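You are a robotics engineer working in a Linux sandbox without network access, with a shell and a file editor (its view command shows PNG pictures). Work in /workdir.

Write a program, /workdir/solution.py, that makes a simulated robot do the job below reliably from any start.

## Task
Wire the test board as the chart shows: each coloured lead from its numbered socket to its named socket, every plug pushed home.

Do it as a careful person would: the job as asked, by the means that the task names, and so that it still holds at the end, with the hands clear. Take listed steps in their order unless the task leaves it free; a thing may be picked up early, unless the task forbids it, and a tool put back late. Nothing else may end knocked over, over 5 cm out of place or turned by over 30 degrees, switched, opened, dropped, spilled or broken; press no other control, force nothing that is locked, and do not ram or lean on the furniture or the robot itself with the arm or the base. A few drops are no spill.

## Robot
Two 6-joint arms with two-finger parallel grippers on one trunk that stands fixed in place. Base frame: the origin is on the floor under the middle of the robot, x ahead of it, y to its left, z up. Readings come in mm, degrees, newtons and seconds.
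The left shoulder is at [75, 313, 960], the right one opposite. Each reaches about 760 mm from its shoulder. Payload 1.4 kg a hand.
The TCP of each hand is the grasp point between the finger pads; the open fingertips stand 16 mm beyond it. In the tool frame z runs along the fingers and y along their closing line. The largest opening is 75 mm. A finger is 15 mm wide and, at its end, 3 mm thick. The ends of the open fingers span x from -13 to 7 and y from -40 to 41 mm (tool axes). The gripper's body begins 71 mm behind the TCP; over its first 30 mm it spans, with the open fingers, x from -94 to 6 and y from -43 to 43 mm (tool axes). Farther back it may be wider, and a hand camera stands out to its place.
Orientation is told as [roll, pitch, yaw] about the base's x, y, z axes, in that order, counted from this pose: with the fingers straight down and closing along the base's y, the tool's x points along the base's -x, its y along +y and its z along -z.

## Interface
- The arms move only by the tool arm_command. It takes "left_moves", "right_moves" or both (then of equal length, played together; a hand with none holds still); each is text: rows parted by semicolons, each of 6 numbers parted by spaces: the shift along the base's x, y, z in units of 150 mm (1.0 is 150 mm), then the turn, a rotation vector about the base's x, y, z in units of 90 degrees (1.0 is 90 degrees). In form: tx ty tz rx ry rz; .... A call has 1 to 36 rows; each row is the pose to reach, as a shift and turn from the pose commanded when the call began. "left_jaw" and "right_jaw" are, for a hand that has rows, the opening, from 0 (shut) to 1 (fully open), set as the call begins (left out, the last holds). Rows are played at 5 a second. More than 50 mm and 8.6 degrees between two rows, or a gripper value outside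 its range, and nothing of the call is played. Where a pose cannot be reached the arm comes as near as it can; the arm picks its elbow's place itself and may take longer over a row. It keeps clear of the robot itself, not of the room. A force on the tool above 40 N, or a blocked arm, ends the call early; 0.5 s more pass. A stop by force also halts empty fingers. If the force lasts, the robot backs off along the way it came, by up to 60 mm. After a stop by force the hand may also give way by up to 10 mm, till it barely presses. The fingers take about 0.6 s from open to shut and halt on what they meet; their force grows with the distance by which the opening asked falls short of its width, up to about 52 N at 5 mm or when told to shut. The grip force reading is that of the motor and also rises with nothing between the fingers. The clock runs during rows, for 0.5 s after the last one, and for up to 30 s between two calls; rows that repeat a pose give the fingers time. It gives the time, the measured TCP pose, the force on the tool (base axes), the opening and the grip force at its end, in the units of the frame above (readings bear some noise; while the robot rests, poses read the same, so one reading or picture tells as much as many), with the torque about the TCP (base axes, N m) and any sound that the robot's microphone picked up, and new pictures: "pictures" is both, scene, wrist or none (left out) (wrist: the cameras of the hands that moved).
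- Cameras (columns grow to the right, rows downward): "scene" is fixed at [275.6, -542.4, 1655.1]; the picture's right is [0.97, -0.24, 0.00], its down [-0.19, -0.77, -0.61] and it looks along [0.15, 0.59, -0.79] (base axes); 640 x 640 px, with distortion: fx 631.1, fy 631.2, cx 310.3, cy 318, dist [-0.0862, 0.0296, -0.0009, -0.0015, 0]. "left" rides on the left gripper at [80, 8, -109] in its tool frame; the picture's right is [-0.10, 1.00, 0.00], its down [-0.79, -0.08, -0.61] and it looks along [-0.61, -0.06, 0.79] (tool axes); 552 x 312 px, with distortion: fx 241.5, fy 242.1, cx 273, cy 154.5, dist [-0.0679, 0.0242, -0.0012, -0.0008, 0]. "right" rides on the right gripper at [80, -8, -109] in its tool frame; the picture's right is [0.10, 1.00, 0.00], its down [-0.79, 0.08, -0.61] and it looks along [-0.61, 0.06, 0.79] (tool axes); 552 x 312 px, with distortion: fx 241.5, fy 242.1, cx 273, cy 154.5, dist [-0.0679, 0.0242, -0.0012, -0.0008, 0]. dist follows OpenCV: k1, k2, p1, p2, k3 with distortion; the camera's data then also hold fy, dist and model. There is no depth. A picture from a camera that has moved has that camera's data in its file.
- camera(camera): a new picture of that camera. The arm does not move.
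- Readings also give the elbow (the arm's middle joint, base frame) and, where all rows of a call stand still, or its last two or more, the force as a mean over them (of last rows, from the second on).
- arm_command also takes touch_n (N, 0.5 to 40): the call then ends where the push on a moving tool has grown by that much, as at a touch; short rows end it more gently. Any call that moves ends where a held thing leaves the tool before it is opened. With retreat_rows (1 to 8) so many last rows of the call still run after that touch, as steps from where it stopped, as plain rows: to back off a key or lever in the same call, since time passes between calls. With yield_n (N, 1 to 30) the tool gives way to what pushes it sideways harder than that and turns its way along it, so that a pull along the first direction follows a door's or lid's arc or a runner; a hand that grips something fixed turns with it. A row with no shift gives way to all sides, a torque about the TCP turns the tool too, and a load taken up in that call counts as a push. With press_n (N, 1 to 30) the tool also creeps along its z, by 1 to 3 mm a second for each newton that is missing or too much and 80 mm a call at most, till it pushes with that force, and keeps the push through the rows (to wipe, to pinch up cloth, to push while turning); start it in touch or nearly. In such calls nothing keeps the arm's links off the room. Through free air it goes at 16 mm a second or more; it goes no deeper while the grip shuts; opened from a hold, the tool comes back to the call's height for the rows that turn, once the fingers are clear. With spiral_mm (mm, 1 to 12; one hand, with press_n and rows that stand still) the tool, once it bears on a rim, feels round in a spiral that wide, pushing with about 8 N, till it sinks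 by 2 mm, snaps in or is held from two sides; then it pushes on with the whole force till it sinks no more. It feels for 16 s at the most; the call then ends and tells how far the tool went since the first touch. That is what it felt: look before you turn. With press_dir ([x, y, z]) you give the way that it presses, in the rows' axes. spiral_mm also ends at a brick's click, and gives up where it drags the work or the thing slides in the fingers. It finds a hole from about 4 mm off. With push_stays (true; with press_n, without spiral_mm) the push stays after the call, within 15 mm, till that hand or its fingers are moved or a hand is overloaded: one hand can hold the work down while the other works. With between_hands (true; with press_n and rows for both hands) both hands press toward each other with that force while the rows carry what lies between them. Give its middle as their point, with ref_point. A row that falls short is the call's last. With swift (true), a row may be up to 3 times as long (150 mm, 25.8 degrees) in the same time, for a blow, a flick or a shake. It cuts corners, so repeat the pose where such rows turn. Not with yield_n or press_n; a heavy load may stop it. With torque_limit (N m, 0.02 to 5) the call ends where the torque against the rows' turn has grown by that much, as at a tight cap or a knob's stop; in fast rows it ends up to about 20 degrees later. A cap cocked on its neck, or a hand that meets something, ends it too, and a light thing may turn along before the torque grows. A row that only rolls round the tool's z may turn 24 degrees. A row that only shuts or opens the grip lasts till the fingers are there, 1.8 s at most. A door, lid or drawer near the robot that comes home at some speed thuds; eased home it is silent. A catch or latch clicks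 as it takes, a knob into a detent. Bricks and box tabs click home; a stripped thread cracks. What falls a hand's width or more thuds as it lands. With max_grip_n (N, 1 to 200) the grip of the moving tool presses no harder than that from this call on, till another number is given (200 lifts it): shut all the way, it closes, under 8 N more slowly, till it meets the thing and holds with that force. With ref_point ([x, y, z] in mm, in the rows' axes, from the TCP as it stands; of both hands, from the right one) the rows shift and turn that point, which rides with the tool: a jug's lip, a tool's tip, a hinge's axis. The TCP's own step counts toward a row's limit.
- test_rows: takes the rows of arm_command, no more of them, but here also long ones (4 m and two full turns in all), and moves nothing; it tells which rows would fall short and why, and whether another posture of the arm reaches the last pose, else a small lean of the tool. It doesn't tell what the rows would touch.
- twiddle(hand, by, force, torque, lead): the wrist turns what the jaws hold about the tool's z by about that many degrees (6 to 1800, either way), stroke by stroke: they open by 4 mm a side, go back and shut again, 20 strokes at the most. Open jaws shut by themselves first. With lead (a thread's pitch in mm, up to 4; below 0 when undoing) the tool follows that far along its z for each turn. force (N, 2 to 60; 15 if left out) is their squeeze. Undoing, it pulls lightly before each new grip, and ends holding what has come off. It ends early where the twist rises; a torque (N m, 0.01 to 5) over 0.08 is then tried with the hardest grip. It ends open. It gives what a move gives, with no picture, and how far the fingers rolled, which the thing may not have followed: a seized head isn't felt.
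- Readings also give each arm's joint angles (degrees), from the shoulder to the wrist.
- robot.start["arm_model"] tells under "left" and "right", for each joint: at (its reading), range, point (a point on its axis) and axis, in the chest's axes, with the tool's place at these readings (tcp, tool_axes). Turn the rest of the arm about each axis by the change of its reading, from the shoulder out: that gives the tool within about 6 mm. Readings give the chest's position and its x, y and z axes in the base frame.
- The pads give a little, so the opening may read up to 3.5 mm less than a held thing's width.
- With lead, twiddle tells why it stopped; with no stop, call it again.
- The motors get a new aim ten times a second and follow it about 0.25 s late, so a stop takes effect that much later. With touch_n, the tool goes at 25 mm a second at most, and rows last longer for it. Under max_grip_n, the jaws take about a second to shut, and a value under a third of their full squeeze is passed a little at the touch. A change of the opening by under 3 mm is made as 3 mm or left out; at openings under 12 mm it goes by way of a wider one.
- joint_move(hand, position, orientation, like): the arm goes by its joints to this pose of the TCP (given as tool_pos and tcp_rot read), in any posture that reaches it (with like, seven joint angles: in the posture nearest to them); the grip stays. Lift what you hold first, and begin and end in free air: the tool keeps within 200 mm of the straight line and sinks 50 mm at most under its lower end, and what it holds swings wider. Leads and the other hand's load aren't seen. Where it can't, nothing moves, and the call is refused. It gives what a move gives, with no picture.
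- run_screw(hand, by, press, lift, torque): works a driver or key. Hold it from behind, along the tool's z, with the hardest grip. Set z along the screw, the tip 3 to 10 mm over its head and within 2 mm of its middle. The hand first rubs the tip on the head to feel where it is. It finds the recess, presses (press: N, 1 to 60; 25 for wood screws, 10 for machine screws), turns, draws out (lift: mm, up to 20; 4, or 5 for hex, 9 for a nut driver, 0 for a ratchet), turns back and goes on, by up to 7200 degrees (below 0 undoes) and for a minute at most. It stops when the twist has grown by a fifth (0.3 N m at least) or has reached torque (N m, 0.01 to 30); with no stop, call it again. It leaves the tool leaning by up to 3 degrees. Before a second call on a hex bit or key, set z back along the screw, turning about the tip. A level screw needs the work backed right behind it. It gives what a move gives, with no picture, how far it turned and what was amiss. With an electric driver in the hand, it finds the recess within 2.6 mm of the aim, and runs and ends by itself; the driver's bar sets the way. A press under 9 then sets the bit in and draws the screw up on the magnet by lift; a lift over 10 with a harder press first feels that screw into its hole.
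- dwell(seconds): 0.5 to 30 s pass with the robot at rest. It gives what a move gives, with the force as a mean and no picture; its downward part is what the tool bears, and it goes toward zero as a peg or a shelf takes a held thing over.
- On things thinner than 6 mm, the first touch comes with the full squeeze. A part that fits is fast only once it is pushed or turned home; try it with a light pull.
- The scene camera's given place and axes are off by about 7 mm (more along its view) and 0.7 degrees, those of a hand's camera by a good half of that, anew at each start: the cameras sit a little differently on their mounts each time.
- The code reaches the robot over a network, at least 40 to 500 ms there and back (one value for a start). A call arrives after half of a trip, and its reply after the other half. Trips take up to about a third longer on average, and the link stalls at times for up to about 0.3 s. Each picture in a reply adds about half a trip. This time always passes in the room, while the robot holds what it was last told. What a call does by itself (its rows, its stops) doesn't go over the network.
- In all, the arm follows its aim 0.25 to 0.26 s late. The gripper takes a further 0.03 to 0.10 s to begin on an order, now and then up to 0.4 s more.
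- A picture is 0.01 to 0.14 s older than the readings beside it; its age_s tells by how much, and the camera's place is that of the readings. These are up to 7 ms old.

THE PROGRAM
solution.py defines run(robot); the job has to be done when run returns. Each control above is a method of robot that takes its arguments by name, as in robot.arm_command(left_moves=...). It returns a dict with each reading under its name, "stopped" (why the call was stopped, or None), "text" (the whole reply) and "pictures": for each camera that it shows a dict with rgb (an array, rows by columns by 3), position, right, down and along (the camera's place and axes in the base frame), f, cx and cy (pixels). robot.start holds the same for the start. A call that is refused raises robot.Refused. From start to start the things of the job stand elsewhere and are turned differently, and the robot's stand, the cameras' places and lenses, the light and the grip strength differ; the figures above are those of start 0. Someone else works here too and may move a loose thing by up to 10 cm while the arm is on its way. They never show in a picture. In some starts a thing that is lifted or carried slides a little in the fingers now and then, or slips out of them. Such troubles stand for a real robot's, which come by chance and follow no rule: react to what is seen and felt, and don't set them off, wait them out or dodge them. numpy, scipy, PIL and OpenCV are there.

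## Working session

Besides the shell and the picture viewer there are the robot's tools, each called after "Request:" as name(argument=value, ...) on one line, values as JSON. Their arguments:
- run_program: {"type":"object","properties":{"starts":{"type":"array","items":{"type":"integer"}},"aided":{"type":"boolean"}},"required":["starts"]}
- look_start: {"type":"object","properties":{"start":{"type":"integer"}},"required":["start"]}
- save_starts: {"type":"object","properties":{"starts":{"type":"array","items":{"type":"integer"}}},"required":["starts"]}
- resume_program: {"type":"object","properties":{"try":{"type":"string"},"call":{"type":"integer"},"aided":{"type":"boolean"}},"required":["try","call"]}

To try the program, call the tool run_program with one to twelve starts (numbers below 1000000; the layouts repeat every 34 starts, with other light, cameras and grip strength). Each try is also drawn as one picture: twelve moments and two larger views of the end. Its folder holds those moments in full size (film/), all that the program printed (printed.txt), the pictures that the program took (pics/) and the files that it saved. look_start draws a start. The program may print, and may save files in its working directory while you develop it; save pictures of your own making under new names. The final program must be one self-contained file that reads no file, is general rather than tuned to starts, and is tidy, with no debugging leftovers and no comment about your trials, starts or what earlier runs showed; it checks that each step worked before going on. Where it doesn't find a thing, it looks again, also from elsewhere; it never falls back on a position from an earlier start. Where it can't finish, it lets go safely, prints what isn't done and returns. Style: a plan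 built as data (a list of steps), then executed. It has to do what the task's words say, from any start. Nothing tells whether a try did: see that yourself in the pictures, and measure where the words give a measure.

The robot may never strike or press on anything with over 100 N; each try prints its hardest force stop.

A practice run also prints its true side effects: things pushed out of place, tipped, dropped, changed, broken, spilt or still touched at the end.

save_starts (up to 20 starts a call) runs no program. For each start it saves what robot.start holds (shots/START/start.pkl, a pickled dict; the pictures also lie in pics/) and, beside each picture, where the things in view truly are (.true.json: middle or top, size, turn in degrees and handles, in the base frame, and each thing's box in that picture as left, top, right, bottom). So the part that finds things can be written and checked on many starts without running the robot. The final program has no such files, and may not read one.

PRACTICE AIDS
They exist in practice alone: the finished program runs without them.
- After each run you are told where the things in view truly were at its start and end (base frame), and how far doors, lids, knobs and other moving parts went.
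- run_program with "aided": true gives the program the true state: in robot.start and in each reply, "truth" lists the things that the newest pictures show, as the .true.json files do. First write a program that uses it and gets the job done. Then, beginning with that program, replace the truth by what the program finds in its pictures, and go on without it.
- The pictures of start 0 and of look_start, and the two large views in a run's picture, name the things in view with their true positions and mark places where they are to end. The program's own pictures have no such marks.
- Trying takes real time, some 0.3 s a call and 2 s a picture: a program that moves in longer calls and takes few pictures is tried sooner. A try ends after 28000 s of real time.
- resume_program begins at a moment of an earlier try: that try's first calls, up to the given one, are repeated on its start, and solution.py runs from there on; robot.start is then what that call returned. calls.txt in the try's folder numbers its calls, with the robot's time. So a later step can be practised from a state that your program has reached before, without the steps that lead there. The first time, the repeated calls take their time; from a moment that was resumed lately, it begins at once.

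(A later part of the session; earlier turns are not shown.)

```bash
cd /workdir && cat src/f_job.py src/h_pass.py
```

```text
# ---------------------------------------------------------------- holding a plug
# A hold is the plug's pose in the tool's frame. The plugging hand holds a plug by its neck, the helper by its
# front, so that one can pass it to the other. A hold by the rear only serves to pass it to the helper.

PAD_CORNERS = np.array([(5.5, 0, -15), (5.5, 0, 16), (-8, 0, 16), (-13, 0, 6), (-26.5, 0, -14.5)])
PAD = np.concatenate([np.linspace(a, b, 30) for a, b in zip(PAD_CORNERS, PAD_CORNERS[1:])])
PAD_MIDDLE = np.array([-2.5, 0.0, 11.0])
GRIP_FORCE = 30.0
WIDE_SIDE, NARROW_SIDE = (14.3, 15.85), (12.4, 14.3)  # the opening that is read
WIDTHS = {"neck": WIDE_SIDE, "rear": (12.4, 21.0), "front": (12.4, 16.3)}


def hold_by(part, slant, depth):
    """The hold with the plug's tip slanted from the fingers toward the camera, and the fingertips depth past its axis."""
    tip = ry(slant) @ UP
    R = np.c_[[0, 1, 0], np.cross(tip, [0, 1, 0]), tip]
    past, along = PAD @ R[:, 1] * np.sign(slant), PAD @ tip
    axis = past.max() - depth
    near = np.abs(past - axis) < 3
    shoulder = along[near].min() + 5 if part == "front" else along[near].max() + 10
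    return Pose(R @ [0, axis * np.sign(slant), shoulder], R)


def slant_of(hold):
    return np.degrees(np.arctan2(hold.R[0, 2], hold.R[2, 2]))


def squared(hold):
    """A hold as the shut fingers make it: the plug midway between them and flat against their pads."""
    tip = unit(hold.R[:, 2] * [1, 0, 1])
    wide = np.array([0.0, np.sign(hold.R[1, 0]), 0.0])
    return Pose(hold.p * [1, 0, 1], np.c_[wide, np.cross(tip, wide), tip])


def grasp_of(plug, hold, flip=0):
    """The tool pose that has a plug, or that plug turned by flip about its axis, in a hold."""
    return compose(Pose(plug.p, plug.R @ rz(flip)), inverse(hold))


def pad_span(hold):
    """From where to where along a held plug, counted from its shoulder, the pads cross its axis."""
    pad = place(inverse(hold), PAD)
    off = dist(pad[:, :2])
    return np.percentile(pad[off < off.min() + 3, 2], [0, 100])


def depth_of(hold):
    """How far the fingertips reach past a held plug's axis."""
    x, _, z = hold.R[:, 2]
    return ((PAD - hold.p) @ [-z, 0, x] * np.sign(x)).max()


def crosswise(hold):
    """Whether the fingers are on the plug's wide faces."""
    return abs(hold.R[1, 0]) < 0.7


# ---------------------------------------------------------------- the job's state

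CABLES_BOX = ((-70.0, -200.0, 0.0), (160.0, 200.0, 190.0))  # where the loops of the leads that are in may stand
BOARD_BOX = ((WOOD[0, 0], WOOD[0, 1], -15.0), (WOOD[1, 0], WOOD[1, 1], 55.0))
UPRIGHT = np.array([[0.0, 1.0, 0.0], [1.0, 0.0, 0.0], [0.0, 0.0, -1.0]])  # a seated plug's axes in the board's frame
CABLE_LENGTH, CABLE_WIDTH, BEND_RADIUS = 309.0, 4.0, 18.0
STRETCHED, EASED = 245.0, 215.0  # between the boots of a lead that has little slack, and some more
SHORTEST_SPAN = 170.0  # between two hands; with less, the cable winds round their fingers
CLOSE_WORK = dict(board=100, table=100, hand=100, lead=100)


class Job:
    """The bench as it was found, and how far the work has got."""

    def __init__(self, arms):
        self.arms = arms
        self.board = self.chart = self.leads = None
        self.views = []  # pictures of the table
        self.grips = {}  # for each hand that holds the lead in work: by which part of a plug
        self.holds = {}  # and how
        self.lead = None  # the lead in work
        self.seated = set()  # sockets that have their plug
        self.proud = set()  # and those among them in which it isn't quite home
        self.failures = defaultdict(list)  # for each lead, the actions that have failed
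        arms.slack = self.slack

    def set_board(self, board):
        self.board = board
        self.arms.boxes["board"] = (board, *BOARD_BOX)
        self.arms.cables = (board, *CABLES_BOX)

    def set_chart(self, chart):
        self.chart = chart
        self.arms.boxes["chart"] = (chart, *CHART_CARD)

    def board_in(self, view):
        """The board as a picture shows it, which takes out what is left of that arm's errors."""
        return fit_board(view, self.board, 2.0)[0]

    def cover_chart(self, view):
        view.cover_box(self.chart, CHART_CARD[0], np.r_[0, CHART_CARD[1][1:]])

    def whim(self):
        """A chance share in the cost of an option, so that what has failed is tried in another way."""
        return self.arms.chance.uniform(0, 20) * min(len(self.failures[self.lead]), 3)

    def plug_at(self, socket):
        return compose(self.board, Pose(mouth(socket), UPRIGHT))

    def ends_in(self, lead):
        return [socket for socket in (lead.named, lead.numbered) if socket in self.seated]

    def over_board(self, point, margin=0.0):
        x, y, _ = place(inverse(self.board), point)
        return WOOD[0, 0] - margin < x < WOOD[1, 0] + margin and abs(y) < WOOD[1, 1] + margin

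    def plug_of(self, hand):
        return compose(self.arms.pose(hand), self.holds[hand])

    def boot(self, hand, pose):
        """Where the cable leaves the plug of a hand that stands at this pose."""
        return place(compose(pose, self.holds[hand]), BOOT_END * UP)

    def slack(self, poses):
        """How much of the cable is to spare with the hands at these poses, and how far a free hand is from it."""
        ends = [compose(poses[hand], hold) for hand, hold in self.holds.items()]
        ends += [self.plug_at(socket) for socket in self.ends_in(self.lead)] if ends else []
        if len(ends) < 2:
            return np.inf
        first, second = (place(end, BOOT_END * UP) for end in ends[:2])
        way = unit(second - first)
        bends = np.arccos(np.clip([-ends[0].R[:, 2] @ way, ends[1].R[:, 2] @ way], -1, 1))
        spare = CABLE_LENGTH - dist(first, second) - BEND_RADIUS * (bends - np.sin(bends)).sum()
        free = [hand for hand in HANDS if hand not in self.holds]
        if not free:
            return min(spare, dist(first, second) - SHORTEST_SPAN)
        palm = np.c_[place(poses[free[0]], PALM_BALLS[:, :3]), PALM_BALLS[:, 3]]
        return min(spare, gap(np.c_[np.linspace(first, second, 8), np.full(8, 15)], palm))

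    def has_plug(self, hand, part):
        low, high = WIDTHS[part]
        return low < self.arms.width(hand) < high

    def check_grips(self):
        for hand, part in self.grips.items():
            if not self.has_plug(hand, part):
                raise Failed(f"the plug has slipped in the {hand} hand")

    def move(self, goals, **options):
        if not self.arms.move(goals, **options):
            raise Failed("a move was stopped")
        self.check_grips()

    def travel(self, goals, step=30.0, **options):
        self.arms.travel(goals, step, **options)
        self.check_grips()

    def take(self, hand, part, plug):
        """Shuts a hand on a plug, and tells whether it has it."""
        hold = squared(compose(inverse(self.arms.pose(hand)), plug))
        if self.arms.grip(hand, 0.0, GRIP_FORCE, 7) and self.has_plug(hand, part):
            on_edge = NARROW_SIDE[0] < self.arms.width(hand) < NARROW_SIDE[1]
            self.grips[hand], self.holds[hand] = part, Pose(hold.p, hold.R @ rz(90 * on_edge))
        return hand in self.grips

    def let_go(self, hand, width=34.0, back=0.0):
        self.grips.pop(hand, None)
        self.holds.pop(hand, None)
        self.arms.arm[hand].hanging = np.zeros(3)
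        self.arms.grip(hand, width)
        if back:
            ways = [shifted(backed(self.arms.aim(hand), back * share), up * UP) for share in (1, 0.7, 0.4) for up in (0, 20, 40)]
            self.arms.move({hand: max(ways, key=lambda pose: min(self.arms.margin({hand: pose}, CLOSE_WORK), 10))}, step=18)

    def watch(self, hand, **doubts):
        """Looks how the plug sits in a hand, more widely if it isn't as it was; gives the picture."""
        view, tool = self.arms.look(hand), self.arms.pose(hand)
        plug = held_plug(view, tool, self.holds[hand], **doubts)
        if plug.support < 22:
            other = held_plug(view, tool, self.holds[hand], across=3.0, along=6.0, slant=20.0)
            plug = other if other.support > plug.support + 18 else plug
        if plug.support > 20:
            self.holds[hand] = Pose(plug.pose.p, plug.pose.R if crosswise(plug.pose) else squared(plug.pose).R)
        return view


def backed(pose, by):
    return shifted(pose, -by * pose.R[:, 2])


def turned(pose, angle, about):
    """A pose swung about the vertical through a point."""
    return Pose(about + rz(angle) @ (pose.p - about), rz(angle) @ pose.R)


def facing(hand, point, turn, tilt, roll=0.0):
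    """A tool pose at a point, its fingers turned by turn from straight away from the shoulder, toward the other arm."""
    return Pose(np.array(point, float), pointing(heading(point - shoulder(hand)) - SIDE[hand] * turn, tilt) @ rz(roll))


def liked(options):
    """Options that begin with their cost, the cheapest first and without it; those of endless cost are left out."""
    return [rest for cost, *rest in sorted(options, key=lambda option: option[0]) if cost < np.inf]


def strain(arms, hand, pose):
    """A cost for a pose: how near it is to the joints' limits, and how far from where the arm is."""
    room = arms.arm[hand].room(pose)
    if room < 3:
        return np.inf
    return 2 * max(25 - room, 0) + dist(joints(hand, pose)[0], joints(hand, arms.aim(hand))[0]) / 8


def withdraw(job, hand):
    """Takes an empty hand home, first back out of any tight place."""
    arms = job.arms
    for _ in range(4):
        here = arms.aim(hand)
        if arms.margin({hand: here}) > 15:
            break
        ways = [shifted(backed(here, back), up * UP) for back, up in ((40, 0), (30, 25), (0, 40), (15, -30))]
        arms.move({hand: max(ways, key=lambda pose: arms.margin({hand: pose}))}, step=15)
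    with suppress(Failed):
        arms.travel({hand: HOME[hand]})


def reach_in(job, hand, grasp, by):
    """Goes the last of the way to a grasp, from by before it, allowing for the arm's sag."""
    arms = job.arms
    job.move({hand: shifted(grasp, arms.aim(hand).p - arms.pose(hand).p)}, step=by / 3, rest=2)
    arms.settle(hand, grasp, 1.0, 2)


# ---------------------------------------------------------------- passing a plug from hand to hand

LEAD_LENGTH = 365.0  # from the fingers to the plug that hangs from them
STAGE = np.array([420.0, 0.0, 1320.0])  # where a lead is hung from: between the arms, high over the board
LEAST_CROSS_SLANT = 90
SHARPEST_BEND = 125  # a cable that bends further comes back between plug and finger
ON_FINGERS = 18.0  # a hand that shuts no further than this has met the other's fingers
SIDELONG = np.array([90, 75, 102, 60])  # rolls of the plugging hand that let a cable fall over its inner finger


def bend(hold, pose, way):
    """How far the cable has to bend, from a hand at this pose, to run a given way."""
    return np.degrees(np.arccos(np.clip(-pose.R @ hold.R[:, 2] @ unit(way), -1, 1)))


def easy_on_cable(job, hand, point, way, rolls=range(-120, 121, 30)):
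    """Poses of a hand at a point, first the easy ones in which its cable leaves the given way."""
    poses = [facing(hand, point, *angles) for angles in itertools.product(range(-60, 61, 20), (20, 40, 60, 80, 95, 110), rolls)]
    return [pose for pose, in liked((strain(job.arms, hand, pose) + bend(job.holds[hand], pose, way) / 2, pose) for pose in poses)]


def meeting_points(job, taker):
    """Places for the hands to meet at, each with the way that the cable runs from there.

    They are high enough for a lead to hang free, or over its seated end, with little slack.
    """
    anchors = job.ends_in(job.lead)
    if not anchors:
        return [(STAGE - [x, 0, z], -UP) for z in (60, 100, 140) for x in (0, 40, -40)]
    boot = place(job.plug_at(anchors[0]), BOOT_END * UP)
    ways = unit([(x, y, -1) for x in (0, 0.25, 0.5, 0.75) for y in np.arange(-1, 1.1, 0.25)])
    points = [(boot - STRETCHED * way, way) for way in ways]
    return sorted(points, key=lambda point: dist(point[0][:2], [440, 20 * SIDE[taker]]) + 1.5 * dist(point[0][:2], boot[:2]))[:20]


def meeting(job, taker, wanted):
    """Poses of both hands in which the taker has the giver's plug in the wanted hold, and doesn't pinch its cable.

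    A lead that hangs free is always taken with the same roll: turning its plug over would curl the cable.
    """
    arms, giver = job.arms, OTHER[taker]
    given, wary = job.holds[giver], take_from_helper in job.failures[job.lead][-1:]
    flips = [flip for flip in (0, 180) if (given.R @ rz(flip))[2, :2] @ wanted.R[2, :2] < 0.15]
    rolls = {roll: job.whim() + 0.4 * abs(roll - 90 * SIDE[taker]) * (not job.ends_in(job.lead)) for roll in range(-105, 106, 15)}
    options = []
    for rank, (point, way) in enumerate(meeting_points(job, taker)):
        whim = job.whim()
        for turn, tilt, roll in itertools.product(range(-30, 91, 12), range(0, 121, 12), rolls):
            grasp = facing(taker, point, turn, tilt, roll)
            sag, (ahead, aside, _) = bend(wanted, grasp, way), way @ grasp.R
            pinch = 50 * (abs(aside) > 0.55 and (ahead > 0.05 or wary))
            cost = 3 * rank + sag / 2 + pinch + whim + rolls[roll] + strain(arms, taker, grasp) if sag < SHARPEST_BEND else np.inf
            holds = [grasp_of(compose(grasp, wanted), given, flip) for flip in flips if cost < np.inf]
            options += [(cost + strain(arms, giver, hold), hold, grasp) for hold in holds]
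        if sum(option[0] < 110 for option in options) > 30:
            break
    return arms.best(([{giver: hold, taker: backed(grasp, by)} for by in (0, 70)] for hold, grasp in liked(options)),
                     at_least=14, hand=30, lead=30)[0]


def hand_over(job, taker, part, wanted):
    """One hand takes the plug that the other holds, which then lets go."""
    arms, giver = job.arms, OTHER[taker]
    job.watch(giver, across=1.5, along=3.0, slant=8.0)
    across, (rear, front) = crosswise(job.holds[giver]) != crosswise(wanted), pad_span(job.holds[giver])
    opening, away = 26.0 if across else 30.0, 1 if part == "neck" else -1
    clearance = np.clip(-rear - 7 + 1.5 * across, -1, 3) if part == "neck" else np.clip(front / 2 + 5, 0, 2)
    wanted = backed(wanted, -away * clearance)
    arms.grip(taker, opening, rows=1)
    if job.ends_in(job.lead):
        job.travel({taker: HOME[taker]}, rest=0)
    poses = meeting(job, taker, wanted)
    if job.ends_in(job.lead):
        job.travel({giver: poses[giver]}, step=25, rest=0)
    job.travel({giver: poses[giver], taker: backed(poses[taker], 70)}, step=25)
    job.watch(giver, slant=4.0)
    more = 0.0
    for _ in range(2):
        plug = job.plug_of(giver)
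        flip = min((0, 180), key=lambda flip: angle_of(grasp_of(plug, wanted, flip).R @ poses[taker].R.T))
        for doubt, depth, by in ((14, 4.0, 25), (3, 2.0, 0)):
            seen = plug_near(arms.look(taker), plug, job.lead.colour, doubt, depth, 2.0)
            if not seen:
                raise Failed("the plug was not seen in the other hand")
            plug = seen.pose
            grasp = grasp_of(backed(plug, away * more), wanted, flip)
            if by:
                job.move({taker: backed(grasp, by)}, step=20, rest=3)
        reach_in(job, taker, grasp, 25)
        if job.take(taker, part, plug):
            hanging = arms.arm[giver].hanging
            job.let_go(giver, opening, back=70)
            arms.arm[taker].hanging = hanging
            return job.check_grips()
        more = 2.0 * (arms.width(taker) > ON_FINGERS) - 2.5 * (arms.width(taker) < WIDE_SIDE[0])
        job.let_go(taker, opening, back=60)
    raise Failed("the plug could not be handed over")


def give_to_helper(job, step):
    wanted = hold_by("front", 95, 6)
    hand_over(job, OTHER[step.hand], "front", Pose(wanted.p, wanted.R @ rz(90 * crosswise(job.holds[step.hand]))))


def take_from_helper(job, step):
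    hand_over(job, step.hand, "neck", step.hold)
    job.watch(step.hand, across=1.0, along=3.0, slant=3.0)
    if job.ends_in(step.lead):
        job.travel({OTHER[step.hand]: HOME[OTHER[step.hand]]})


# ---------------------------------------------------------------- catching the hanging end

def hang_lead(job, hand, swing):
    """The plugging hand holds its lead up, swung round by about this much; gives where the other plug should hang."""
    arms = job.arms
    arms.arm[hand].hanging = -LEAD_LENGTH * UP
    poses = easy_on_cable(job, hand, STAGE + [0, 20 * SIDE[hand], 0], -UP, SIDE[hand] * SIDELONG)
    if swing:
        poses.sort(key=lambda pose: angle_of(pose.R @ (rz(swing) @ arms.aim(hand).R).T))
    job.travel(*arms.best(([{hand: pose}] for pose in poses), hand=200, lead=200), step=25)
    return place(job.plug_of(hand), (BOOT_END - BEND_RADIUS) * UP) - (CABLE_LENGTH + 5) * UP


def face_hanging(job, hand, middle, turns, back):
    """Turns a hand's camera on a place in the air, from one of several sides; gives the turn that it took."""
    poses = [(turn, facing(hand, middle, turn, tilt)) for tilt in (75, 85, 60) for turn in turns]
    poses = [(turn, Pose(pose.p - pose.R @ [-0.2 * back, 0, back], pose.R)) for turn, pose in poses]
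    goal = job.arms.best([{hand: pose}] for _, pose in poses)[0]
    job.travel(goal)
    return next(turn for turn, pose in poses if pose is goal[hand])


def look_for_hanging(job, hand, middle, half):
    """A new picture, and the hanging plug in it or None. The chart's white squares look much like a white plug."""
    view = job.arms.look(hand)
    if job.lead.colour == "white":
        job.cover_chart(view)
    return view, hanging_plug(view, job.lead.colour, middle, half)


def still_plug(job, hand, middle, half):
    """Watches a hanging plug until it has stopped swinging; gives the last picture and the plug, or None for it."""
    sights = []
    for count in range(14):
        view, plug = look_for_hanging(job, hand, middle, half)
        if not plug:
            break
        sights.append(unit(place(plug.pose, PLUG_MIDDLE) - view.pose.p))
        if count % 2 == 0:
            time.sleep(job.arms.chance.uniform(0, 0.4))
        elif dist(*sights[-2:]) * dist(plug.pose.p, view.pose.p) < 1.2:
            break
        else:
            job.arms.wait(5.0)
    return view, plug


def locate_hanging(job, hand, middle, turns, back):
    """Finds the hanging plug from two sides, whose lines of sight have to meet near where it should hang; else None."""
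    first_turn = face_hanging(job, hand, middle, turns, back)
    view, first = still_plug(job, hand, middle, (0.7 * back, 0.45 * back))
    if not first:
        return None
    sight = place(first.pose, PLUG_MIDDLE) - view.pose.p
    far = dist((middle - view.pose.p)[:2])
    near = view.pose.p + sight * np.clip(dist(sight[:2]), far - 50, far + 50) / dist(sight[:2])
    face_hanging(job, hand, near, [turn for turn in (10, 20, 0, 45, -30) if abs(turn - first_turn) > 28], 55)
    other, second = look_for_hanging(job, hand, near, (30, 40))
    if not second:
        return None
    plug = plug_from([view, other], [first.pose, second.pose])
    found = place(plug, PLUG_MIDDLE)
    return plug if dist(np.cross(found - view.pose.p, unit(sight))) < 8 and dist((found - middle)[:2]) < 130 else None


def find_hanging(job, hand, middle):
    job.arms.grip(hand, OPEN, rows=1)
    for turns, higher, back in (((-30, 45), 15, 100), ((45, -30), 30, 130), ((5, 25), 110, 130)):
        with suppress(NoRoom):
            plug = locate_hanging(job, hand, middle + higher * UP, turns, back)
            if plug:
                return plug
    return None


def hanging_grasp(job, hand, plug):
    """The tool pose that takes a hanging plug by its front, or None. Across its narrow side, the fingers must not point down it."""
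    arms = job.arms
    grasps = [(abs(slant - 100) / 2 + flip % 180 / 5, grasp_of(plug, hold_by("front", slant, 8), flip))
              for flip in range(0, 360, 90) for slant in range(LEAST_CROSS_SLANT if flip % 180 else 76, 121, 7)]
    grasps = liked((cost + strain(arms, hand, grasp), grasp) for cost, grasp in grasps)
    with suppress(NoRoom):
        return arms.best(([{hand: backed(grasp, by)} for by in (0, 60)] for grasp, in grasps
                          if arms.margin({hand: backed(grasp, 60)}, dict(lead=25)) > 0), lead=100)[0][hand]


def try_catch(job, hand, plug):
    """Goes for a hanging plug; tells whether the hand has it in a hold from which it can be handed over."""
    arms, grasp = job.arms, hanging_grasp(job, hand, plug)
    if not grasp:
        return False
    arms.grip(hand, 40.0, rows=1)
    job.travel({hand: backed(grasp, 60)}, lead=25)
    job.move({hand: backed(grasp, 28)}, step=20, rest=3)
    closer = plug_near(arms.look(hand), plug, job.lead.colour, 6, 1.0)
    if not closer:
        return False
    reach_in(job, hand, compose(compose(closer.pose, inverse(plug)), grasp), 28)
    if not job.take(hand, "front", closer.pose):
        return False
    hold = job.holds[hand]
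    job.watch(hand, across=2.5, along=2.5, slant=5.0)
    return depth_of(job.holds[hand]) > 2 and (not crosswise(hold) or slant_of(hold) > LEAST_CROSS_SLANT - 6)


def catch(job, step):
    """The helper takes the plug that hangs from the plugging hand, which turns the lead if that doesn't work."""
    arms, holder, hand = job.arms, step.hand, OTHER[step.hand]
    for swing in SIDE[holder] * np.array([0, 50, 45, -130, 45]):
        plug = find_hanging(job, hand, hang_lead(job, holder, swing))
        if plug:
            arms.arm[holder].hanging = place(plug, PLUG_MIDDLE) - arms.pose(holder).p
            if try_catch(job, hand, plug):
                arms.arm[holder].hanging = np.zeros(3)
                return
        job.let_go(hand, 40.0, back=100)
        withdraw(job, hand)
    raise Failed("the hanging plug could not be taken")
```

```bash
cd /workdir && cat src/d_motion.py
```

```text
# ---------------------------------------------------------------- motion

# Balls (x, y, z, radius) that cover the gripper in the tool's frame; a finger's y counts from its pad.
FINGER_BALLS = np.array([(-2, 1.5, 9, 7.5), (-6, 3, -4, 11), (-11, 6, -20, 16), (-14, 10, -44, 22), (-42, 8, -46, 17),
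                         (-72, 8, -58, 18)], float)
PALM_BALLS = np.array([(x, y, -82, 30) for x in (-18, -70) for y in (-22, 22)] +
                      [(-44, 0, -120, 35), (-44, 0, -166, 42), (92, 0, -120, 22), (55, 0, -112, 12), (20, 0, -110, 15)], float)
WORLD = Pose(np.zeros(3), np.eye(3))
FURNITURE = {"table": (WORLD, (-500, -2000, 0), (2000, 2000, TABLE_Z)), "stand": (WORLD, (-500, -480, 840), (150, 480, 900))}
CLEAR = 25.0


def between(hand, start, goal, part, by_joints):
    if by_joints:
        first, last = joints(hand, start)[0], joints(hand, goal)[0]
        return forward(hand, first + (last - first) * part)[0]
    return Pose(start.p + (goal.p - start.p) * part, rotmat(rotvec(goal.R @ start.R.T) * part) @ start.R)


def gap(first, second):
    return (dist(first[:, None, :3], second[:, :3]) - first[:, 3:] - second[:, 3]).min(initial=np.inf)


def box_gap(box, balls):
    frame, low, high = box
    local = (balls[:, :3] - frame.p) @ frame.R
    return (dist(local, np.clip(local, low, high)) - balls[:, 3]).min()


def gripper_balls(pose, width):
    finger = FINGER_BALLS + [0, width / 2, 0, 0]
    balls = np.r_[finger, finger * [1, -1, 1, 1], PALM_BALLS]
    return np.c_[place(pose, balls[:, :3]), balls[:, 3]]


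class Arm:
    """What is known of one arm: its joint offsets, its flex under its weight, its camera's mount, its load."""

    def __init__(self, hand):
        self.hand = hand
        self.offset, self.flex = np.zeros(6), np.zeros(6)
        self.mount = self.seen_mount = None
        self.white, self.crisp = None, 1.0  # how its camera shows white paper, and edges
        self.hanging = np.zeros(3)  # from the fingers to the free end of a lead

    def balls(self, pose, width):
        """Balls that cover the arm, and others for the lead that hangs from it."""
        _, axes, (_, upper, elbow, fore, wrist, _) = forward(self.hand, joints(self.hand, pose)[0])
        motor = SIDE[self.hand] * axes[4]
        parts = np.linspace(0, 1, 6)[:, None]
        links = np.r_[upper + parts[1:] * (elbow - upper), elbow + parts * (fore - elbow),
                      [(fore + wrist) / 2 + 35 * motor, wrist + 68 * motor]]
        lead = pose.p + np.arange(dist(self.hanging), 70, -30)[:, None] * unit(self.hanging)
        return (np.r_[gripper_balls(pose, width), np.c_[links, [48] * 5 + [53] * 5 + [50, 50, 44]]],
                np.c_[lead, np.full(len(lead), 15)])

    def slip(self, q):
        """How far the joints truly are beyond their readings."""
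        tool, axes, places = forward(self.hand, q)
        lever = (axes * np.cross(place(tool, [0, 0, -120]) - places, -UP)).sum(1)
        return self.offset + self.flex * lever / 300

    def true(self, read):
        q = joints(self.hand, read)[0]
        return forward(self.hand, q + self.slip(q))[0]

    def command(self, pose):
        q = joints(self.hand, pose)[0]
        return forward(self.hand, q - self.slip(q - self.offset))[0]

    def room(self, *poses):
        """The least room left to a joint's limit at these poses; below 0 if one is out of reach."""
        least = np.inf
        for pose in poses:
            q, excess = joints(self.hand, pose)
            q = q - self.offset
            least = min(least, (q - JOINT_RANGE[:, 0]).min(), (JOINT_RANGE[:, 1] - q).min(), -50 * excess or np.inf)
        return least


class Arms:
    """Drives both arms. Poses given and returned are true ones, as far as the arms' errors are known."""

    def __init__(self, robot):
        self.robot = robot
        self.readings = dict(robot.start)
        self.arm = {hand: Arm(hand) for hand in HANDS}
        self.sent = {hand: self.read(hand) for hand in HANDS}
        self.adrift = set()  # hands whose aim is in doubt since a stop
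        self.boxes = dict(FURNITURE)
        self.cables = None  # a box in which a hand that goes sideways may catch on cables
        self.slack = lambda poses: np.inf  # of whatever ties the hands
        self.popped = False  # whether a plug may have come out
        self.chance = np.random.default_rng(0)

    def note(self, reply):
        self.readings.update(reply)
        self.popped |= "pop" in reply["text"]
        return reply

    def read(self, hand):
        turn = Rotation.from_euler("xyz", self.readings[hand + "_tcp_rot"], degrees=True)
        return Pose(np.array(self.readings[hand + "_tool_pos"], float), turn.as_matrix() @ DOWN)

    def pose(self, hand):
        return self.arm[hand].true(self.read(hand))

    def aim(self, hand):
        return self.arm[hand].true(self.sent[hand])

    def width(self, hand):
        return self.readings[hand + "_gripper_width"]

    def force(self, hand):
        return np.array(self.readings[hand + "_contact_force"])

    def look(self, hand):
        picture, arm = self.note(self.robot.camera(camera=hand))["pictures"][hand], self.arm[hand]
        if arm.mount is None:
            camera = Pose(np.array(picture["position"], float),
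                          np.array([picture["right"], picture["down"], picture["along"]], float).T)
            arm.mount = arm.seen_mount = fit_mount([picture], compose(inverse(self.read(hand)), camera))
        view = View(picture, compose(self.pose(hand), arm.mount), arm.white, arm.crisp)
        view.covered = hand_mask(view, self.pose(hand), self.width(hand))
        return view

    def play(self, paths, opening=None, **options):
        """Runs rows of poses, one list for each moving hand; tells whether all were played."""
        paths = {hand: [self.arm[hand].command(pose) for pose in path] for hand, path in paths.items()}
        for first in range(0, len(next(iter(paths.values()))), 24):
            request = {}
            for hand, path in paths.items():
                start = self.sent[hand]
                rows = [np.r_[(pose.p - start.p) / 150, rotvec(pose.R @ start.R.T) / (np.pi / 2)]
                        for pose in path[first:first + 24]]
                request[hand + "_moves"] = "; ".join(" ".join(f"{v:.5f}" for v in row) for row in rows)
                if opening and hand in opening and first == 0:
                    request[hand + "_jaw"] = min(opening[hand] / OPEN, 1.0)
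            try:
                reply = self.note(self.robot.arm_command(**request, **options))
            except self.robot.Refused as reason:
                raise Failed(f"a move was refused: {reason}")
            short = reply["stopped"] or "out of reach" in reply["text"]
            for hand, path in paths.items():
                self.sent[hand] = self.read(hand) if short else path[first:first + 24][-1]
            if short:
                self.adrift.update(paths)
                return False
        return True

    def move(self, goals, by_joints=False, step=40.0, rest=0, **options):
        """Takes hands to their goals along a straight line, or evenly in their joints."""
        count = 1
        while True:
            paths = {hand: [between(hand, self.aim(hand), goal, k / count, by_joints) for k in range(count + 1)]
                     for hand, goal in goals.items()}
            excess = max(max(dist(b.p, a.p) / step, angle_of(b.R @ a.R.T) / min(7.5, step / 5))
                         for path in paths.values() for a, b in zip(path, path[1:]))
            if excess <= 1:
                return self.play({hand: path[1:] + path[-1:] * rest for hand, path in paths.items()}, **options)
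            count = max(count + 1, int(count * excess))

    def margin(self, poses, nearer=None):
        """The room that is left, in mm, if hands stood at these poses: to joint limits, things and each other.

        nearer tells by how much they may come nearer than usual to a named box, a hanging "lead" or the other "hand".
        """
        nearer = nearer or {}
        least = min(4 * self.arm[hand].room(pose) for hand, pose in poses.items())
        if least < 0:
            return least - 100
        both = self.both(poses)
        balls = {hand: self.arm[hand].balls(both[hand], self.width(hand)) for hand in HANDS}
        moved = np.concatenate([part for hand in poses for part in balls[hand]])
        return min(least, self.slack(both), gap(balls["left"][0], balls["right"][0]) + nearer.get("hand", 0),
                   *(gap(balls[hand][0], balls[OTHER[hand]][1]) + nearer.get("lead", 0) for hand in HANDS),
                   *(box_gap(box, moved) + nearer.get(name, 0) for name, box in self.boxes.items()))

    def both(self, poses):
        return {hand: poses[hand] if hand in poses else self.aim(hand) for hand in HANDS}

    def cable_gap(self, poses):
        if not self.cables:
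            return np.inf
        return min(box_gap(self.cables, gripper_balls(pose, self.width(hand))) for hand, pose in poses.items())

    def over_cables(self, poses, margin):
        """These poses, raised until the grippers are clear of the cables, or as far as there is room and slack."""
        room, slack = min(margin(poses), 10) - 1, min(self.slack(self.both(poses)), 45) - 1
        while self.cable_gap(poses) < 0:
            raised = {hand: shifted(pose, 15 * UP) for hand, pose in poses.items()}
            if margin(raised) < room or self.slack(self.both(raised)) < slack:
                break
            poses = raised
        return poses

    def route(self, start, goals, margin):
        """The legs of a way that keeps a margin, each as poses and whether to go by the joints; none if there is no way."""
        def way(first, last):
            """Whether the straight way (False) or that by joints (True) is free; None if neither is."""
            length = max(dist(first[h].p, last[h].p) + 3 * angle_of(first[h].R @ last[h].R.T) for h in goals)
            parts = sorted(np.linspace(0, 1, int(length / 25) + 3), key=lambda part: abs(part - 0.5))
            for by_joints in (False, True):
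                if all(margin({h: between(h, first[h], last[h], part, by_joints) for h in goals}) > need for part in parts):
                    return by_joints
            return None

        def detours():
            yield []
            for rise in (60, 120, 200):
                yield [{hand: shifted(poses[hand], rise * UP) for hand in goals} for poses in (start, goals)]
            for size in np.linspace(0.2, 2.0, 600):
                yield [{hand: Pose(middle.p + size * self.chance.normal([0, 30 * SIDE[hand], 20], 60),
                                   rotmat(self.chance.normal(0, 0.2 * size, 3)) @ middle.R)
                        for hand in goals for middle in [between(hand, start[hand], goals[hand], part, True)]}
                       for part in np.sort(self.chance.random(self.chance.integers(1, 3)))]

        need = min(CLEAR, margin(start) - 4, margin(goals) - 4)
        for stops in detours():
            legs = list(zip([start] + stops, stops + [goals]))
            if all(margin(stop) > need for stop in stops) and all(way(*leg) is not None for leg in legs):
                return [(leg[1], way(*leg)) for leg in legs]
        return []

    def travel(self, goals, step=40.0, rest=2, **nearer):
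        """Takes hands to their goals round all obstacles; among the cables they go straight up and down, if they can."""
        def margin(poses):
            return self.margin(poses, nearer)

        def wary(poses):
            return min(margin(poses), self.cable_gap(poses) + CLEAR + depth)

        if margin(goals) < 0:
            raise NoRoom("a pose is out of reach")
        start = {hand: self.aim(hand) for hand in goals}
        first, last = self.over_cables(start, margin), self.over_cables(goals, margin)
        depth = -min(self.cable_gap(first), self.cable_gap(last), 0)
        legs = self.route(first, last, wary)
        if legs:
            legs = [(first, False)] * (first is not start) + legs + [(goals, False)] * (last is not goals)
        legs = legs or self.route(start, goals, margin)
        if not legs:
            raise NoRoom("no free way was found")
        if not all(self.move(poses, by_joints, step, rest * (poses is goals)) for poses, by_joints in legs):
            raise Failed("an arm was stopped on its way")
        self.realign(goals)

    def realign(self, goals):
        """A stop under load leaves the robot's own aim off the one that is kept here; in free air that shows."""
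        for hand in self.adrift & set(goals):
            self.adrift.remove(hand)
            self.wait(0.5)
            self.sent[hand] = self.read(hand)
            self.move({hand: goals[hand]}, rest=1)

    def best(self, options, enough=CLEAR, at_least=0.0, **nearer):
        """Of options in order of liking, each a list of hand poses, the first with enough room, else the roomiest."""
        most, choice = at_least, None
        for option in options:
            least = np.inf
            for poses in option:
                least = min(least, self.margin(poses, nearer))
                if least <= most:
                    break
            if least > most:
                most, choice = least, option
            if most >= enough:
                break
        if choice is None:
            raise NoRoom("no pose with room enough was found")
        return choice

    def wait(self, seconds):
        self.note(self.robot.dwell(seconds=seconds))

    def grip(self, hand, width, force=200, rows=4):
        return self.play({hand: [self.aim(hand)] * rows}, opening={hand: width}, max_grip_n=force)

    def settle(self, hand, goal, within=0.6, tries=4):
        """Works against the joints' friction and sag until the tool reads at its goal, or bears on something."""
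        for _ in range(tries):
            here, aim = self.pose(hand), self.aim(hand)
            if dist(goal.p, here.p) < within and angle_of(goal.R @ here.R.T) < 2 * within or dist(self.force(hand)) > 20:
                break
            turn = rotmat(0.7 * rotvec(goal.R @ here.R.T))
            self.move({hand: Pose(aim.p + 0.9 * (goal.p - here.p), turn @ aim.R)}, rest=2)
```

```bash
cd /workdir && cat src/g_pick.py && sed -n 1,120p src/a_base.py
```

```text
# ---------------------------------------------------------------- picking a lead off the table

BESIDE_BOARD = [(-130, 250), (20, 250), (170, 250)]
ON_BOARD = [(70, 80), (-90, 80)]
BOARD_PARTS = [(*WOOD, 0.0), (*BAR[:, :2], SOCKET_Z), ((NAMED_X - 12, -165), (NAMED_X + 52, 165), SOCKET_Z)]  # corners and top
FARTHER_OFF = [(-130, 380), (40, 380), (200, 330), (110, 140), (0, 0), (-130, 140)]


def table_view(job, hand, target, distance):
    view = look_down(job.arms, hand, np.r_[target[:2], TABLE_Z], distance)
    job.cover_chart(view)
    return view


def scan_table(job, places):
    """Takes pictures of places beside the board's middle, on both sides."""
    job.views = []
    for hand in HANDS:
        for x, y in places:
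            job.views.append(table_view(job, hand, place(job.board, [x, SIDE[hand] * y, 0]), 300))
        job.arms.travel({hand: HOME[hand]})


def nearer_hand(job, point):
    return "left" if point[1] > job.board.p[1] / 2 else "right"


def plugs_about(job, view, colour, middle, half, on_board):
    """The plugs of one colour that lie about a place: on the table, and if asked for, on the board.

    The lamps and the plugs that are in look much like them, so those places are left out.
    """
    plugs = [plug for plug in lying_plugs(view, colour, middle, half, TABLE_Z)
             if not any(job.over_board(place(plug.pose, PLUG_MIDDLE) - behind * job.board.R[:, 0], -5) for behind in (0, 35))]
    for z in (BOARD_Z, BOARD_Z + SOCKET_Z) if on_board else ():
        for plug in lying_plugs(view, colour, middle, half, z, rough=True):
            spot = place(inverse(job.board), place(plug.pose, PLUG_MIDDLE))
            free = spot[0] < NAMED_X + 15 and all(dist(spot[:2], mouth(socket)[:2]) > 24 for socket in job.seated)
            plugs += [plug] if free and job.over_board(plug.pose.p, 20) else []
    return sorted(plugs, key=lambda plug: -plug.support)


def plugs_at(job, colour, point):
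    """The poses of a lead's plugs that a new picture shows near a place."""
    hand = nearer_hand(job, point)
    job.arms.travel({OTHER[hand]: HOME[OTHER[hand]]})
    view = table_view(job, hand, point, 240)
    plugs = (plugs_about(job, view, colour, point, (150, 150), False)
             or [plug for plug in plugs_about(job, view, colour, point, (40, 40), True) if dist(plug.pose.p, point) < 25])
    return [plug.pose for plug in plugs[:2] if plug.support > 0.65 * plugs[0].support]


def find_lying(job, colour):
    """The plugs of a lead, as they lie now; looks all over the table and the board if they aren't where they were."""
    middle = place(job.board, [30, 0, 0])
    for places in (None, BESIDE_BOARD + ON_BOARD, FARTHER_OFF):
        if places:
            scan_table(job, places)
        seen = [plug for view in job.views for plug in plugs_about(job, view, colour, middle, (330, 480), places)]
        for plug in sorted(seen, key=lambda plug: -plug.support)[:3 if places else 2]:
            plugs = plugs_at(job, colour, plug.pose.p)
            if plugs:
                return plugs
    raise Failed("it was not found")


def level(plug):
    """A lying plug's pose made exactly flat, its y up."""
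    tip = unit(plug.R[:, 2] * [1, 1, 0])
    return plug_at(place(plug, PLUG_MIDDLE), tip, np.cross(UP, tip))


def table_grasp(plug, part, slant, skew):
    """The tool pose that takes a lying plug, with the fingers turned by skew from square to it."""
    grasp = grasp_of(level(plug), hold_by(part, slant, 4.5), 180 * (slant > 0))
    return turned(grasp, skew, place(grasp, PAD_MIDDLE))


def leeway(job, plug):
    """How much nearer than usual the fingers come to things at a lying plug."""
    return dict(table=20, board=70 if job.over_board(plug.p, 25) else 20)


def opening_for(skew):
    return 30.0 + abs(skew) / 3


def strikes_board(job, grasp, opening):
    """Whether the fingertips would come down on the board, or on what is built on it."""
    tips = [(x, side * (opening / 2 + out), z) for side in (1, -1) for x, z in ((5.5, 16), (-8, 16), (-15, 3)) for out in (-3, 5)]
    tips = place(compose(inverse(job.board), grasp), tips)
    return any(((tips[:, :2] > low).all(1) & (tips[:, :2] < high).all(1) & (tips[:, 2] < top - 3)).any()
               for low, high, top in BOARD_PARTS)


def plan_pick(job, hand, plugs, part):
    """Which plug to take and how, or None; a hold by the front needs fingers that are nearly square to the plug."""
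    exact = part == "front"
    slants = (-65, -75, -60, -85, 90, 100, 110, 80) + (() if exact else (-55, -50, -44, 120, 130, 136))
    skews = (0, 6, -6, 12, -12) if exact else (0, 12, -12, 24, -24, 35, -35, 42, -42)
    costs = [2 * k + 30 * job.over_board(plug.p, 25) + job.whim() for k, plug in enumerate(plugs)]
    ways = liked((cost + 3 * slants.index(slant) + abs(skew) + job.whim() / 3, plug, slant, skew)
                 for cost, plug in zip(costs, plugs) for slant in slants for skew in skews)
    most, choice = 0.0, None
    for way in ways:
        grasp = table_grasp(way[0], part, *way[1:])
        room = min(job.arms.margin({hand: pose}, leeway(job, way[0])) for pose in (grasp, above(grasp)))
        if room > most and not strikes_board(job, grasp, opening_for(way[2])):
            most, choice = room, way
        if most > 16:
            break
    return choice


def above(grasp):
    return shifted(backed(grasp, 35), 20 * UP)


def grip_lying(job, hand, colour, part, plug, slant, skew):
    """Takes a plug where it lies. The fingers close in on it before they go right down, so as not to wedge on a cable."""
    arms = job.arms
    arms.grip(hand, opening_for(skew), rows=1)
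    arms.travel({hand: above(table_grasp(plug, part, slant, skew))}, **leeway(job, plug))
    for doubt in (10, 2):
        closer = lying_near(arms.look(hand), plug, colour, doubt)
        if not closer:
            raise Failed("it is not where it was seen")
        plug = closer.pose
        grasp = table_grasp(plug, part, slant, skew)
        if arms.arm[hand].room(grasp, shifted(grasp, 18 * UP)) < -3:
            raise NoRoom("it lies farther off than it seemed")
        if doubt > 2:
            job.move({hand: shifted(grasp, 18 * UP)}, step=20, rest=3)
    arms.settle(hand, shifted(grasp, 18 * UP), 1.0, 1)
    reach_in(job, hand, shifted(grasp, CABLE_WIDTH * UP), 18)
    arms.grip(hand, 20.0, 7.0)
    job.move({hand: shifted(arms.aim(hand), (grasp.p - arms.pose(hand).p) * UP)}, rest=2)
    if not job.take(hand, part, turned(plug, skew, place(grasp, PAD_MIDDLE))):
        raise Failed("its plug was missed")


def rake(job, hand, plug):
    """Draws a plug that is too far off toward the board's side with the fingertips; gives about where it ends."""
    arms, middle = job.arms, place(plug, PLUG_MIDDLE) * [1, 1, 0] + (TABLE_Z + 3) * UP
    way = unit((place(job.board, [0, SIDE[hand] * 290, 0]) - middle) * [1, 1, 0])

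    def stroke(R):
        corners = np.array([(x, y, 16) for x in (5.5, -8) for y in (-8, 8)]) @ R.T
        lowest = corners[corners[:, 2] < corners[:, 2].min() + 2].mean(0)
        return [{hand: Pose(middle - lowest + by * way + up * UP, R)} for by, up in ((-26, 35), (-26, 0), (80, 0), (90, 45))]

    arms.grip(hand, 13.0)
    stops = arms.best((stroke(facing(hand, middle, turn, tilt, roll).R) for roll in sorted(range(-100, 101, 20), key=abs)
                       for tilt in range(40, 71, 5) for turn in (0, 15)), enough=12, table=10, board=10)
    arms.travel(stops[0])
    arms.settle(hand, stops[0][hand], 1.0, 2)
    sag = arms.aim(hand).p - arms.pose(hand).p
    for stop in stops[1:]:
        job.move({hand: shifted(stop[hand], sag)}, step=10)
    return middle + 80 * way


def bring_nearer(job, hand, colour, plugs):
    """Moves a plug to where the hand can take it squarely; gives about where it ends."""
    arms, way = job.arms, plan_pick(job, hand, plugs, "rear")
    if not way:
        return rake(job, hand, min(plugs, key=lambda plug: dist(plug.p, shoulder(hand))))
    grip_lying(job, hand, colour, "rear", *way)
    start, plug = arms.aim(hand), job.plug_of(hand)
    options = []
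    for x, y, turn in itertools.product((-20, 20, -60), (260, 300), range(-60, 61, 15)):
        laid = Pose(place(job.board, [x, SIDE[hand] * y, -8]), rz(turn) @ plug.R)
        options.append((abs(turn) + strain(arms, hand, table_grasp(laid, "front", -65, 0)), grasp_of(laid, job.holds[hand])))
    goal = arms.best(([{hand: pose}] for pose, in liked(options)), enough=16, table=20, board=15)[0][hand]
    job.move({hand: shifted(start, 40 * UP)}, step=15)
    job.travel({hand: shifted(goal, 40 * UP)}, step=20, board=30)
    job.move({hand: shifted(goal, 2 * UP)}, step=12, rest=1)
    job.let_go(hand, back=50)
    return goal.p


def hoist(job, hand):
    """Lifts a plug; if all its lead is free, straight up, and shakes off any other that has caught on it."""
    arms, start = job.arms, job.arms.aim(hand)
    job.move({hand: shifted(start, 60 * UP)}, step=12)
    if job.ends_in(job.lead):
        return
    for z, nearest in ((1000.0, 260.0), (1260.0, 380.0)):
        tops = [start.p + share * (shoulder(hand) - start.p) for share in (0, 0.1, 0.2, -0.2, 0.3, -0.4)]
        tops = [np.array([max(x, nearest), y, z]) for x, y, _ in tops]
        poses = (pose for top in tops for pose in easy_on_cable(job, hand, top, -UP, SIDE[hand] * np.arange(0, 121, 30))[:3])
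        job.travel(*arms.best([{hand: pose}] for pose in poses), step=25, board=30)
    strokes = [(0, 0, 25), (0, 0, -22)] * 3 + [(0, 20, 20), (0, -20, -18)] * 2 + [(0, 0, 0)] * 3
    arms.play({hand: [shifted(arms.aim(hand), stroke) for stroke in strokes]}, swift=True)
    job.check_grips()
    arms.arm[hand].hanging = -LEAD_LENGTH * UP


def pick_up(job, step):
    """Takes a lead by one plug: the helper by its front, or the plugging hand as it can."""
    lead, plugging = step.lead, step.hand
    plugs = find_lying(job, lead.colour)
    parts = {plugging: "rear", OTHER[plugging]: "front"}
    for _ in range(4):
        near = plugging if job.over_board(plugs[0].p, 25) else nearer_hand(job, plugs[0].p)
        for hand in (near, OTHER[near]):
            way = plan_pick(job, hand, plugs, parts[hand])
            if way:
                job.arms.travel({OTHER[hand]: HOME[OTHER[hand]]})
                grip_lying(job, hand, lead.colour, parts[hand], *way)
                return hoist(job, hand)
        laid = bring_nearer(job, nearer_hand(job, plugs[0].p), lead.colour, plugs)
        plugs = plugs_at(job, lead.colour, laid) or find_lying(job, lead.colour)
    raise Failed("it could not be brought within reach")


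def put_down(job, hand):
    """Lays what a hand holds of a lead out on the table, or on the board if its other end is plugged in."""
    arms, s, anchors = job.arms, SIDE[hand], job.ends_in(job.lead)
    job.grips.pop(hand, None)
    if anchors:
        stops = [(place(job.board, [-90, mouth(anchors[0])[1] + s * 40, 60]), (1, 0, 1))]
    else:
        x, y = max(job.board.p[0] - 90, 310), job.board.p[1]
        stops = [((x + 170, y + s * 400, 1160), -UP), ((x + 90, y + s * 335, 970), (1, s, -2)),
                 ((x, y + s * 250, 790), (2, s, 0))]
    for count, (stop, way) in enumerate(stops):
        arms.arm[hand].hanging = -LEAD_LENGTH * UP * (count == 0 and not anchors)
        arms.travel(*arms.best(([{hand: pose}] for pose in easy_on_cable(job, hand, np.array(stop), way)), enough=12), step=25)
    job.let_go(hand, back=60)
"""Wires the test board as its chart shows.

Lengths are in mm, angles in degrees, forces in N, all in the robot's base frame unless told.
"""
import itertools
import time
from collections import defaultdict, namedtuple
from contextlib import suppress

import cv2
import numpy as np
from scipy.optimize import least_squares, linear_sum_assignment
from scipy.spatial.transform import Rotation
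from scipy.special import ndtr

HANDS = ("left", "right")
SIDE = {"left": 1, "right": -1}
OTHER = {"left": "right", "right": "left"}
UP = np.array([0.0, 0.0, 1.0])
TABLE_Z = 740.0

Pose = namedtuple("Pose", "p R")


class Failed(Exception):
    """A step did not do what it should."""


class NoRoom(Failed):
    """A move was not made for want of room."""


# ---------------------------------------------------------------- geometry

def unit(v):
    v = np.asarray(v, float)
    return v / np.maximum(np.linalg.norm(v, axis=-1, keepdims=True), 1e-9)


def dist(a, b=0.0):
    return np.linalg.norm(np.asarray(a, float) - b, axis=-1)


def wrap(angle, period=360.0):
    return (angle + period / 2) % period - period / 2


def heading(v):
    return np.degrees(np.arctan2(v[1], v[0]))


def rx(a):
    c, s = np.cos(np.radians(a)), np.sin(np.radians(a))
    return np.array([[1, 0, 0], [0, c, -s], [0, s, c]])


def ry(a):
    c, s = np.cos(np.radians(a)), np.sin(np.radians(a))
    return np.array([[c, 0, s], [0, 1, 0], [-s, 0, c]])


def rz(a):
    c, s = np.cos(np.radians(a)), np.sin(np.radians(a))
    return np.array([[c, -s, 0], [s, c, 0], [0, 0, 1]])


def rotvec(R):
    return Rotation.from_matrix(R).as_rotvec()


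def rotmat(v):
    return Rotation.from_rotvec(v).as_matrix()


def angle_of(R):
    return np.degrees(np.arccos(np.clip((np.trace(R) - 1) / 2, -1, 1)))


def place(pose, points):
    """Points given in the frame of a pose, in the outer frame."""
    return pose.p + np.asarray(points, float) @ pose.R.T


def compose(a, b):
    return Pose(a.p + a.R @ b.p, a.R @ b.R)


def inverse(a):
    return Pose(-a.R.T @ a.p, a.R.T)


def shifted(pose, by):
    return Pose(pose.p + by, pose.R)


DOWN = np.diag([-1.0, 1.0, -1.0])


def pointing(yaw, tilt):
    """Tool axes with the fingers raised by tilt from straight down toward yaw, camera below."""
    return rz(yaw) @ ry(-tilt) @ DOWN


# ---------------------------------------------------------------- the arms

# The elbow is kept from its last degrees: the readings of a straight arm are far off.
JOINT_RANGE = np.array([[-148, 173], [-88, 118], [27, 175], [-88, 88], [2, 178], [-118, 118]], float)
JOINT_STIFFNESS = np.array([200.0, 400.0, 200.0, 15.0, 15.0, 15.0])  # N m per radian
UPPER_ARM, FOREARM, WRIST_DROP = 264.0, np.array([245.0, 0.0, 60.0]), 74.0
WRIST_TO_TCP = np.array([44.0, 0.0, 166.3])


def shoulder(hand):
    return np.array([60.0, 300.0 * SIDE[hand], 960.0])


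def forward(hand, q):
    """The tool's pose, and each joint's axis and place, at joint angles q."""
    s = SIDE[hand]
    swing = rz(-s * q[0])
```

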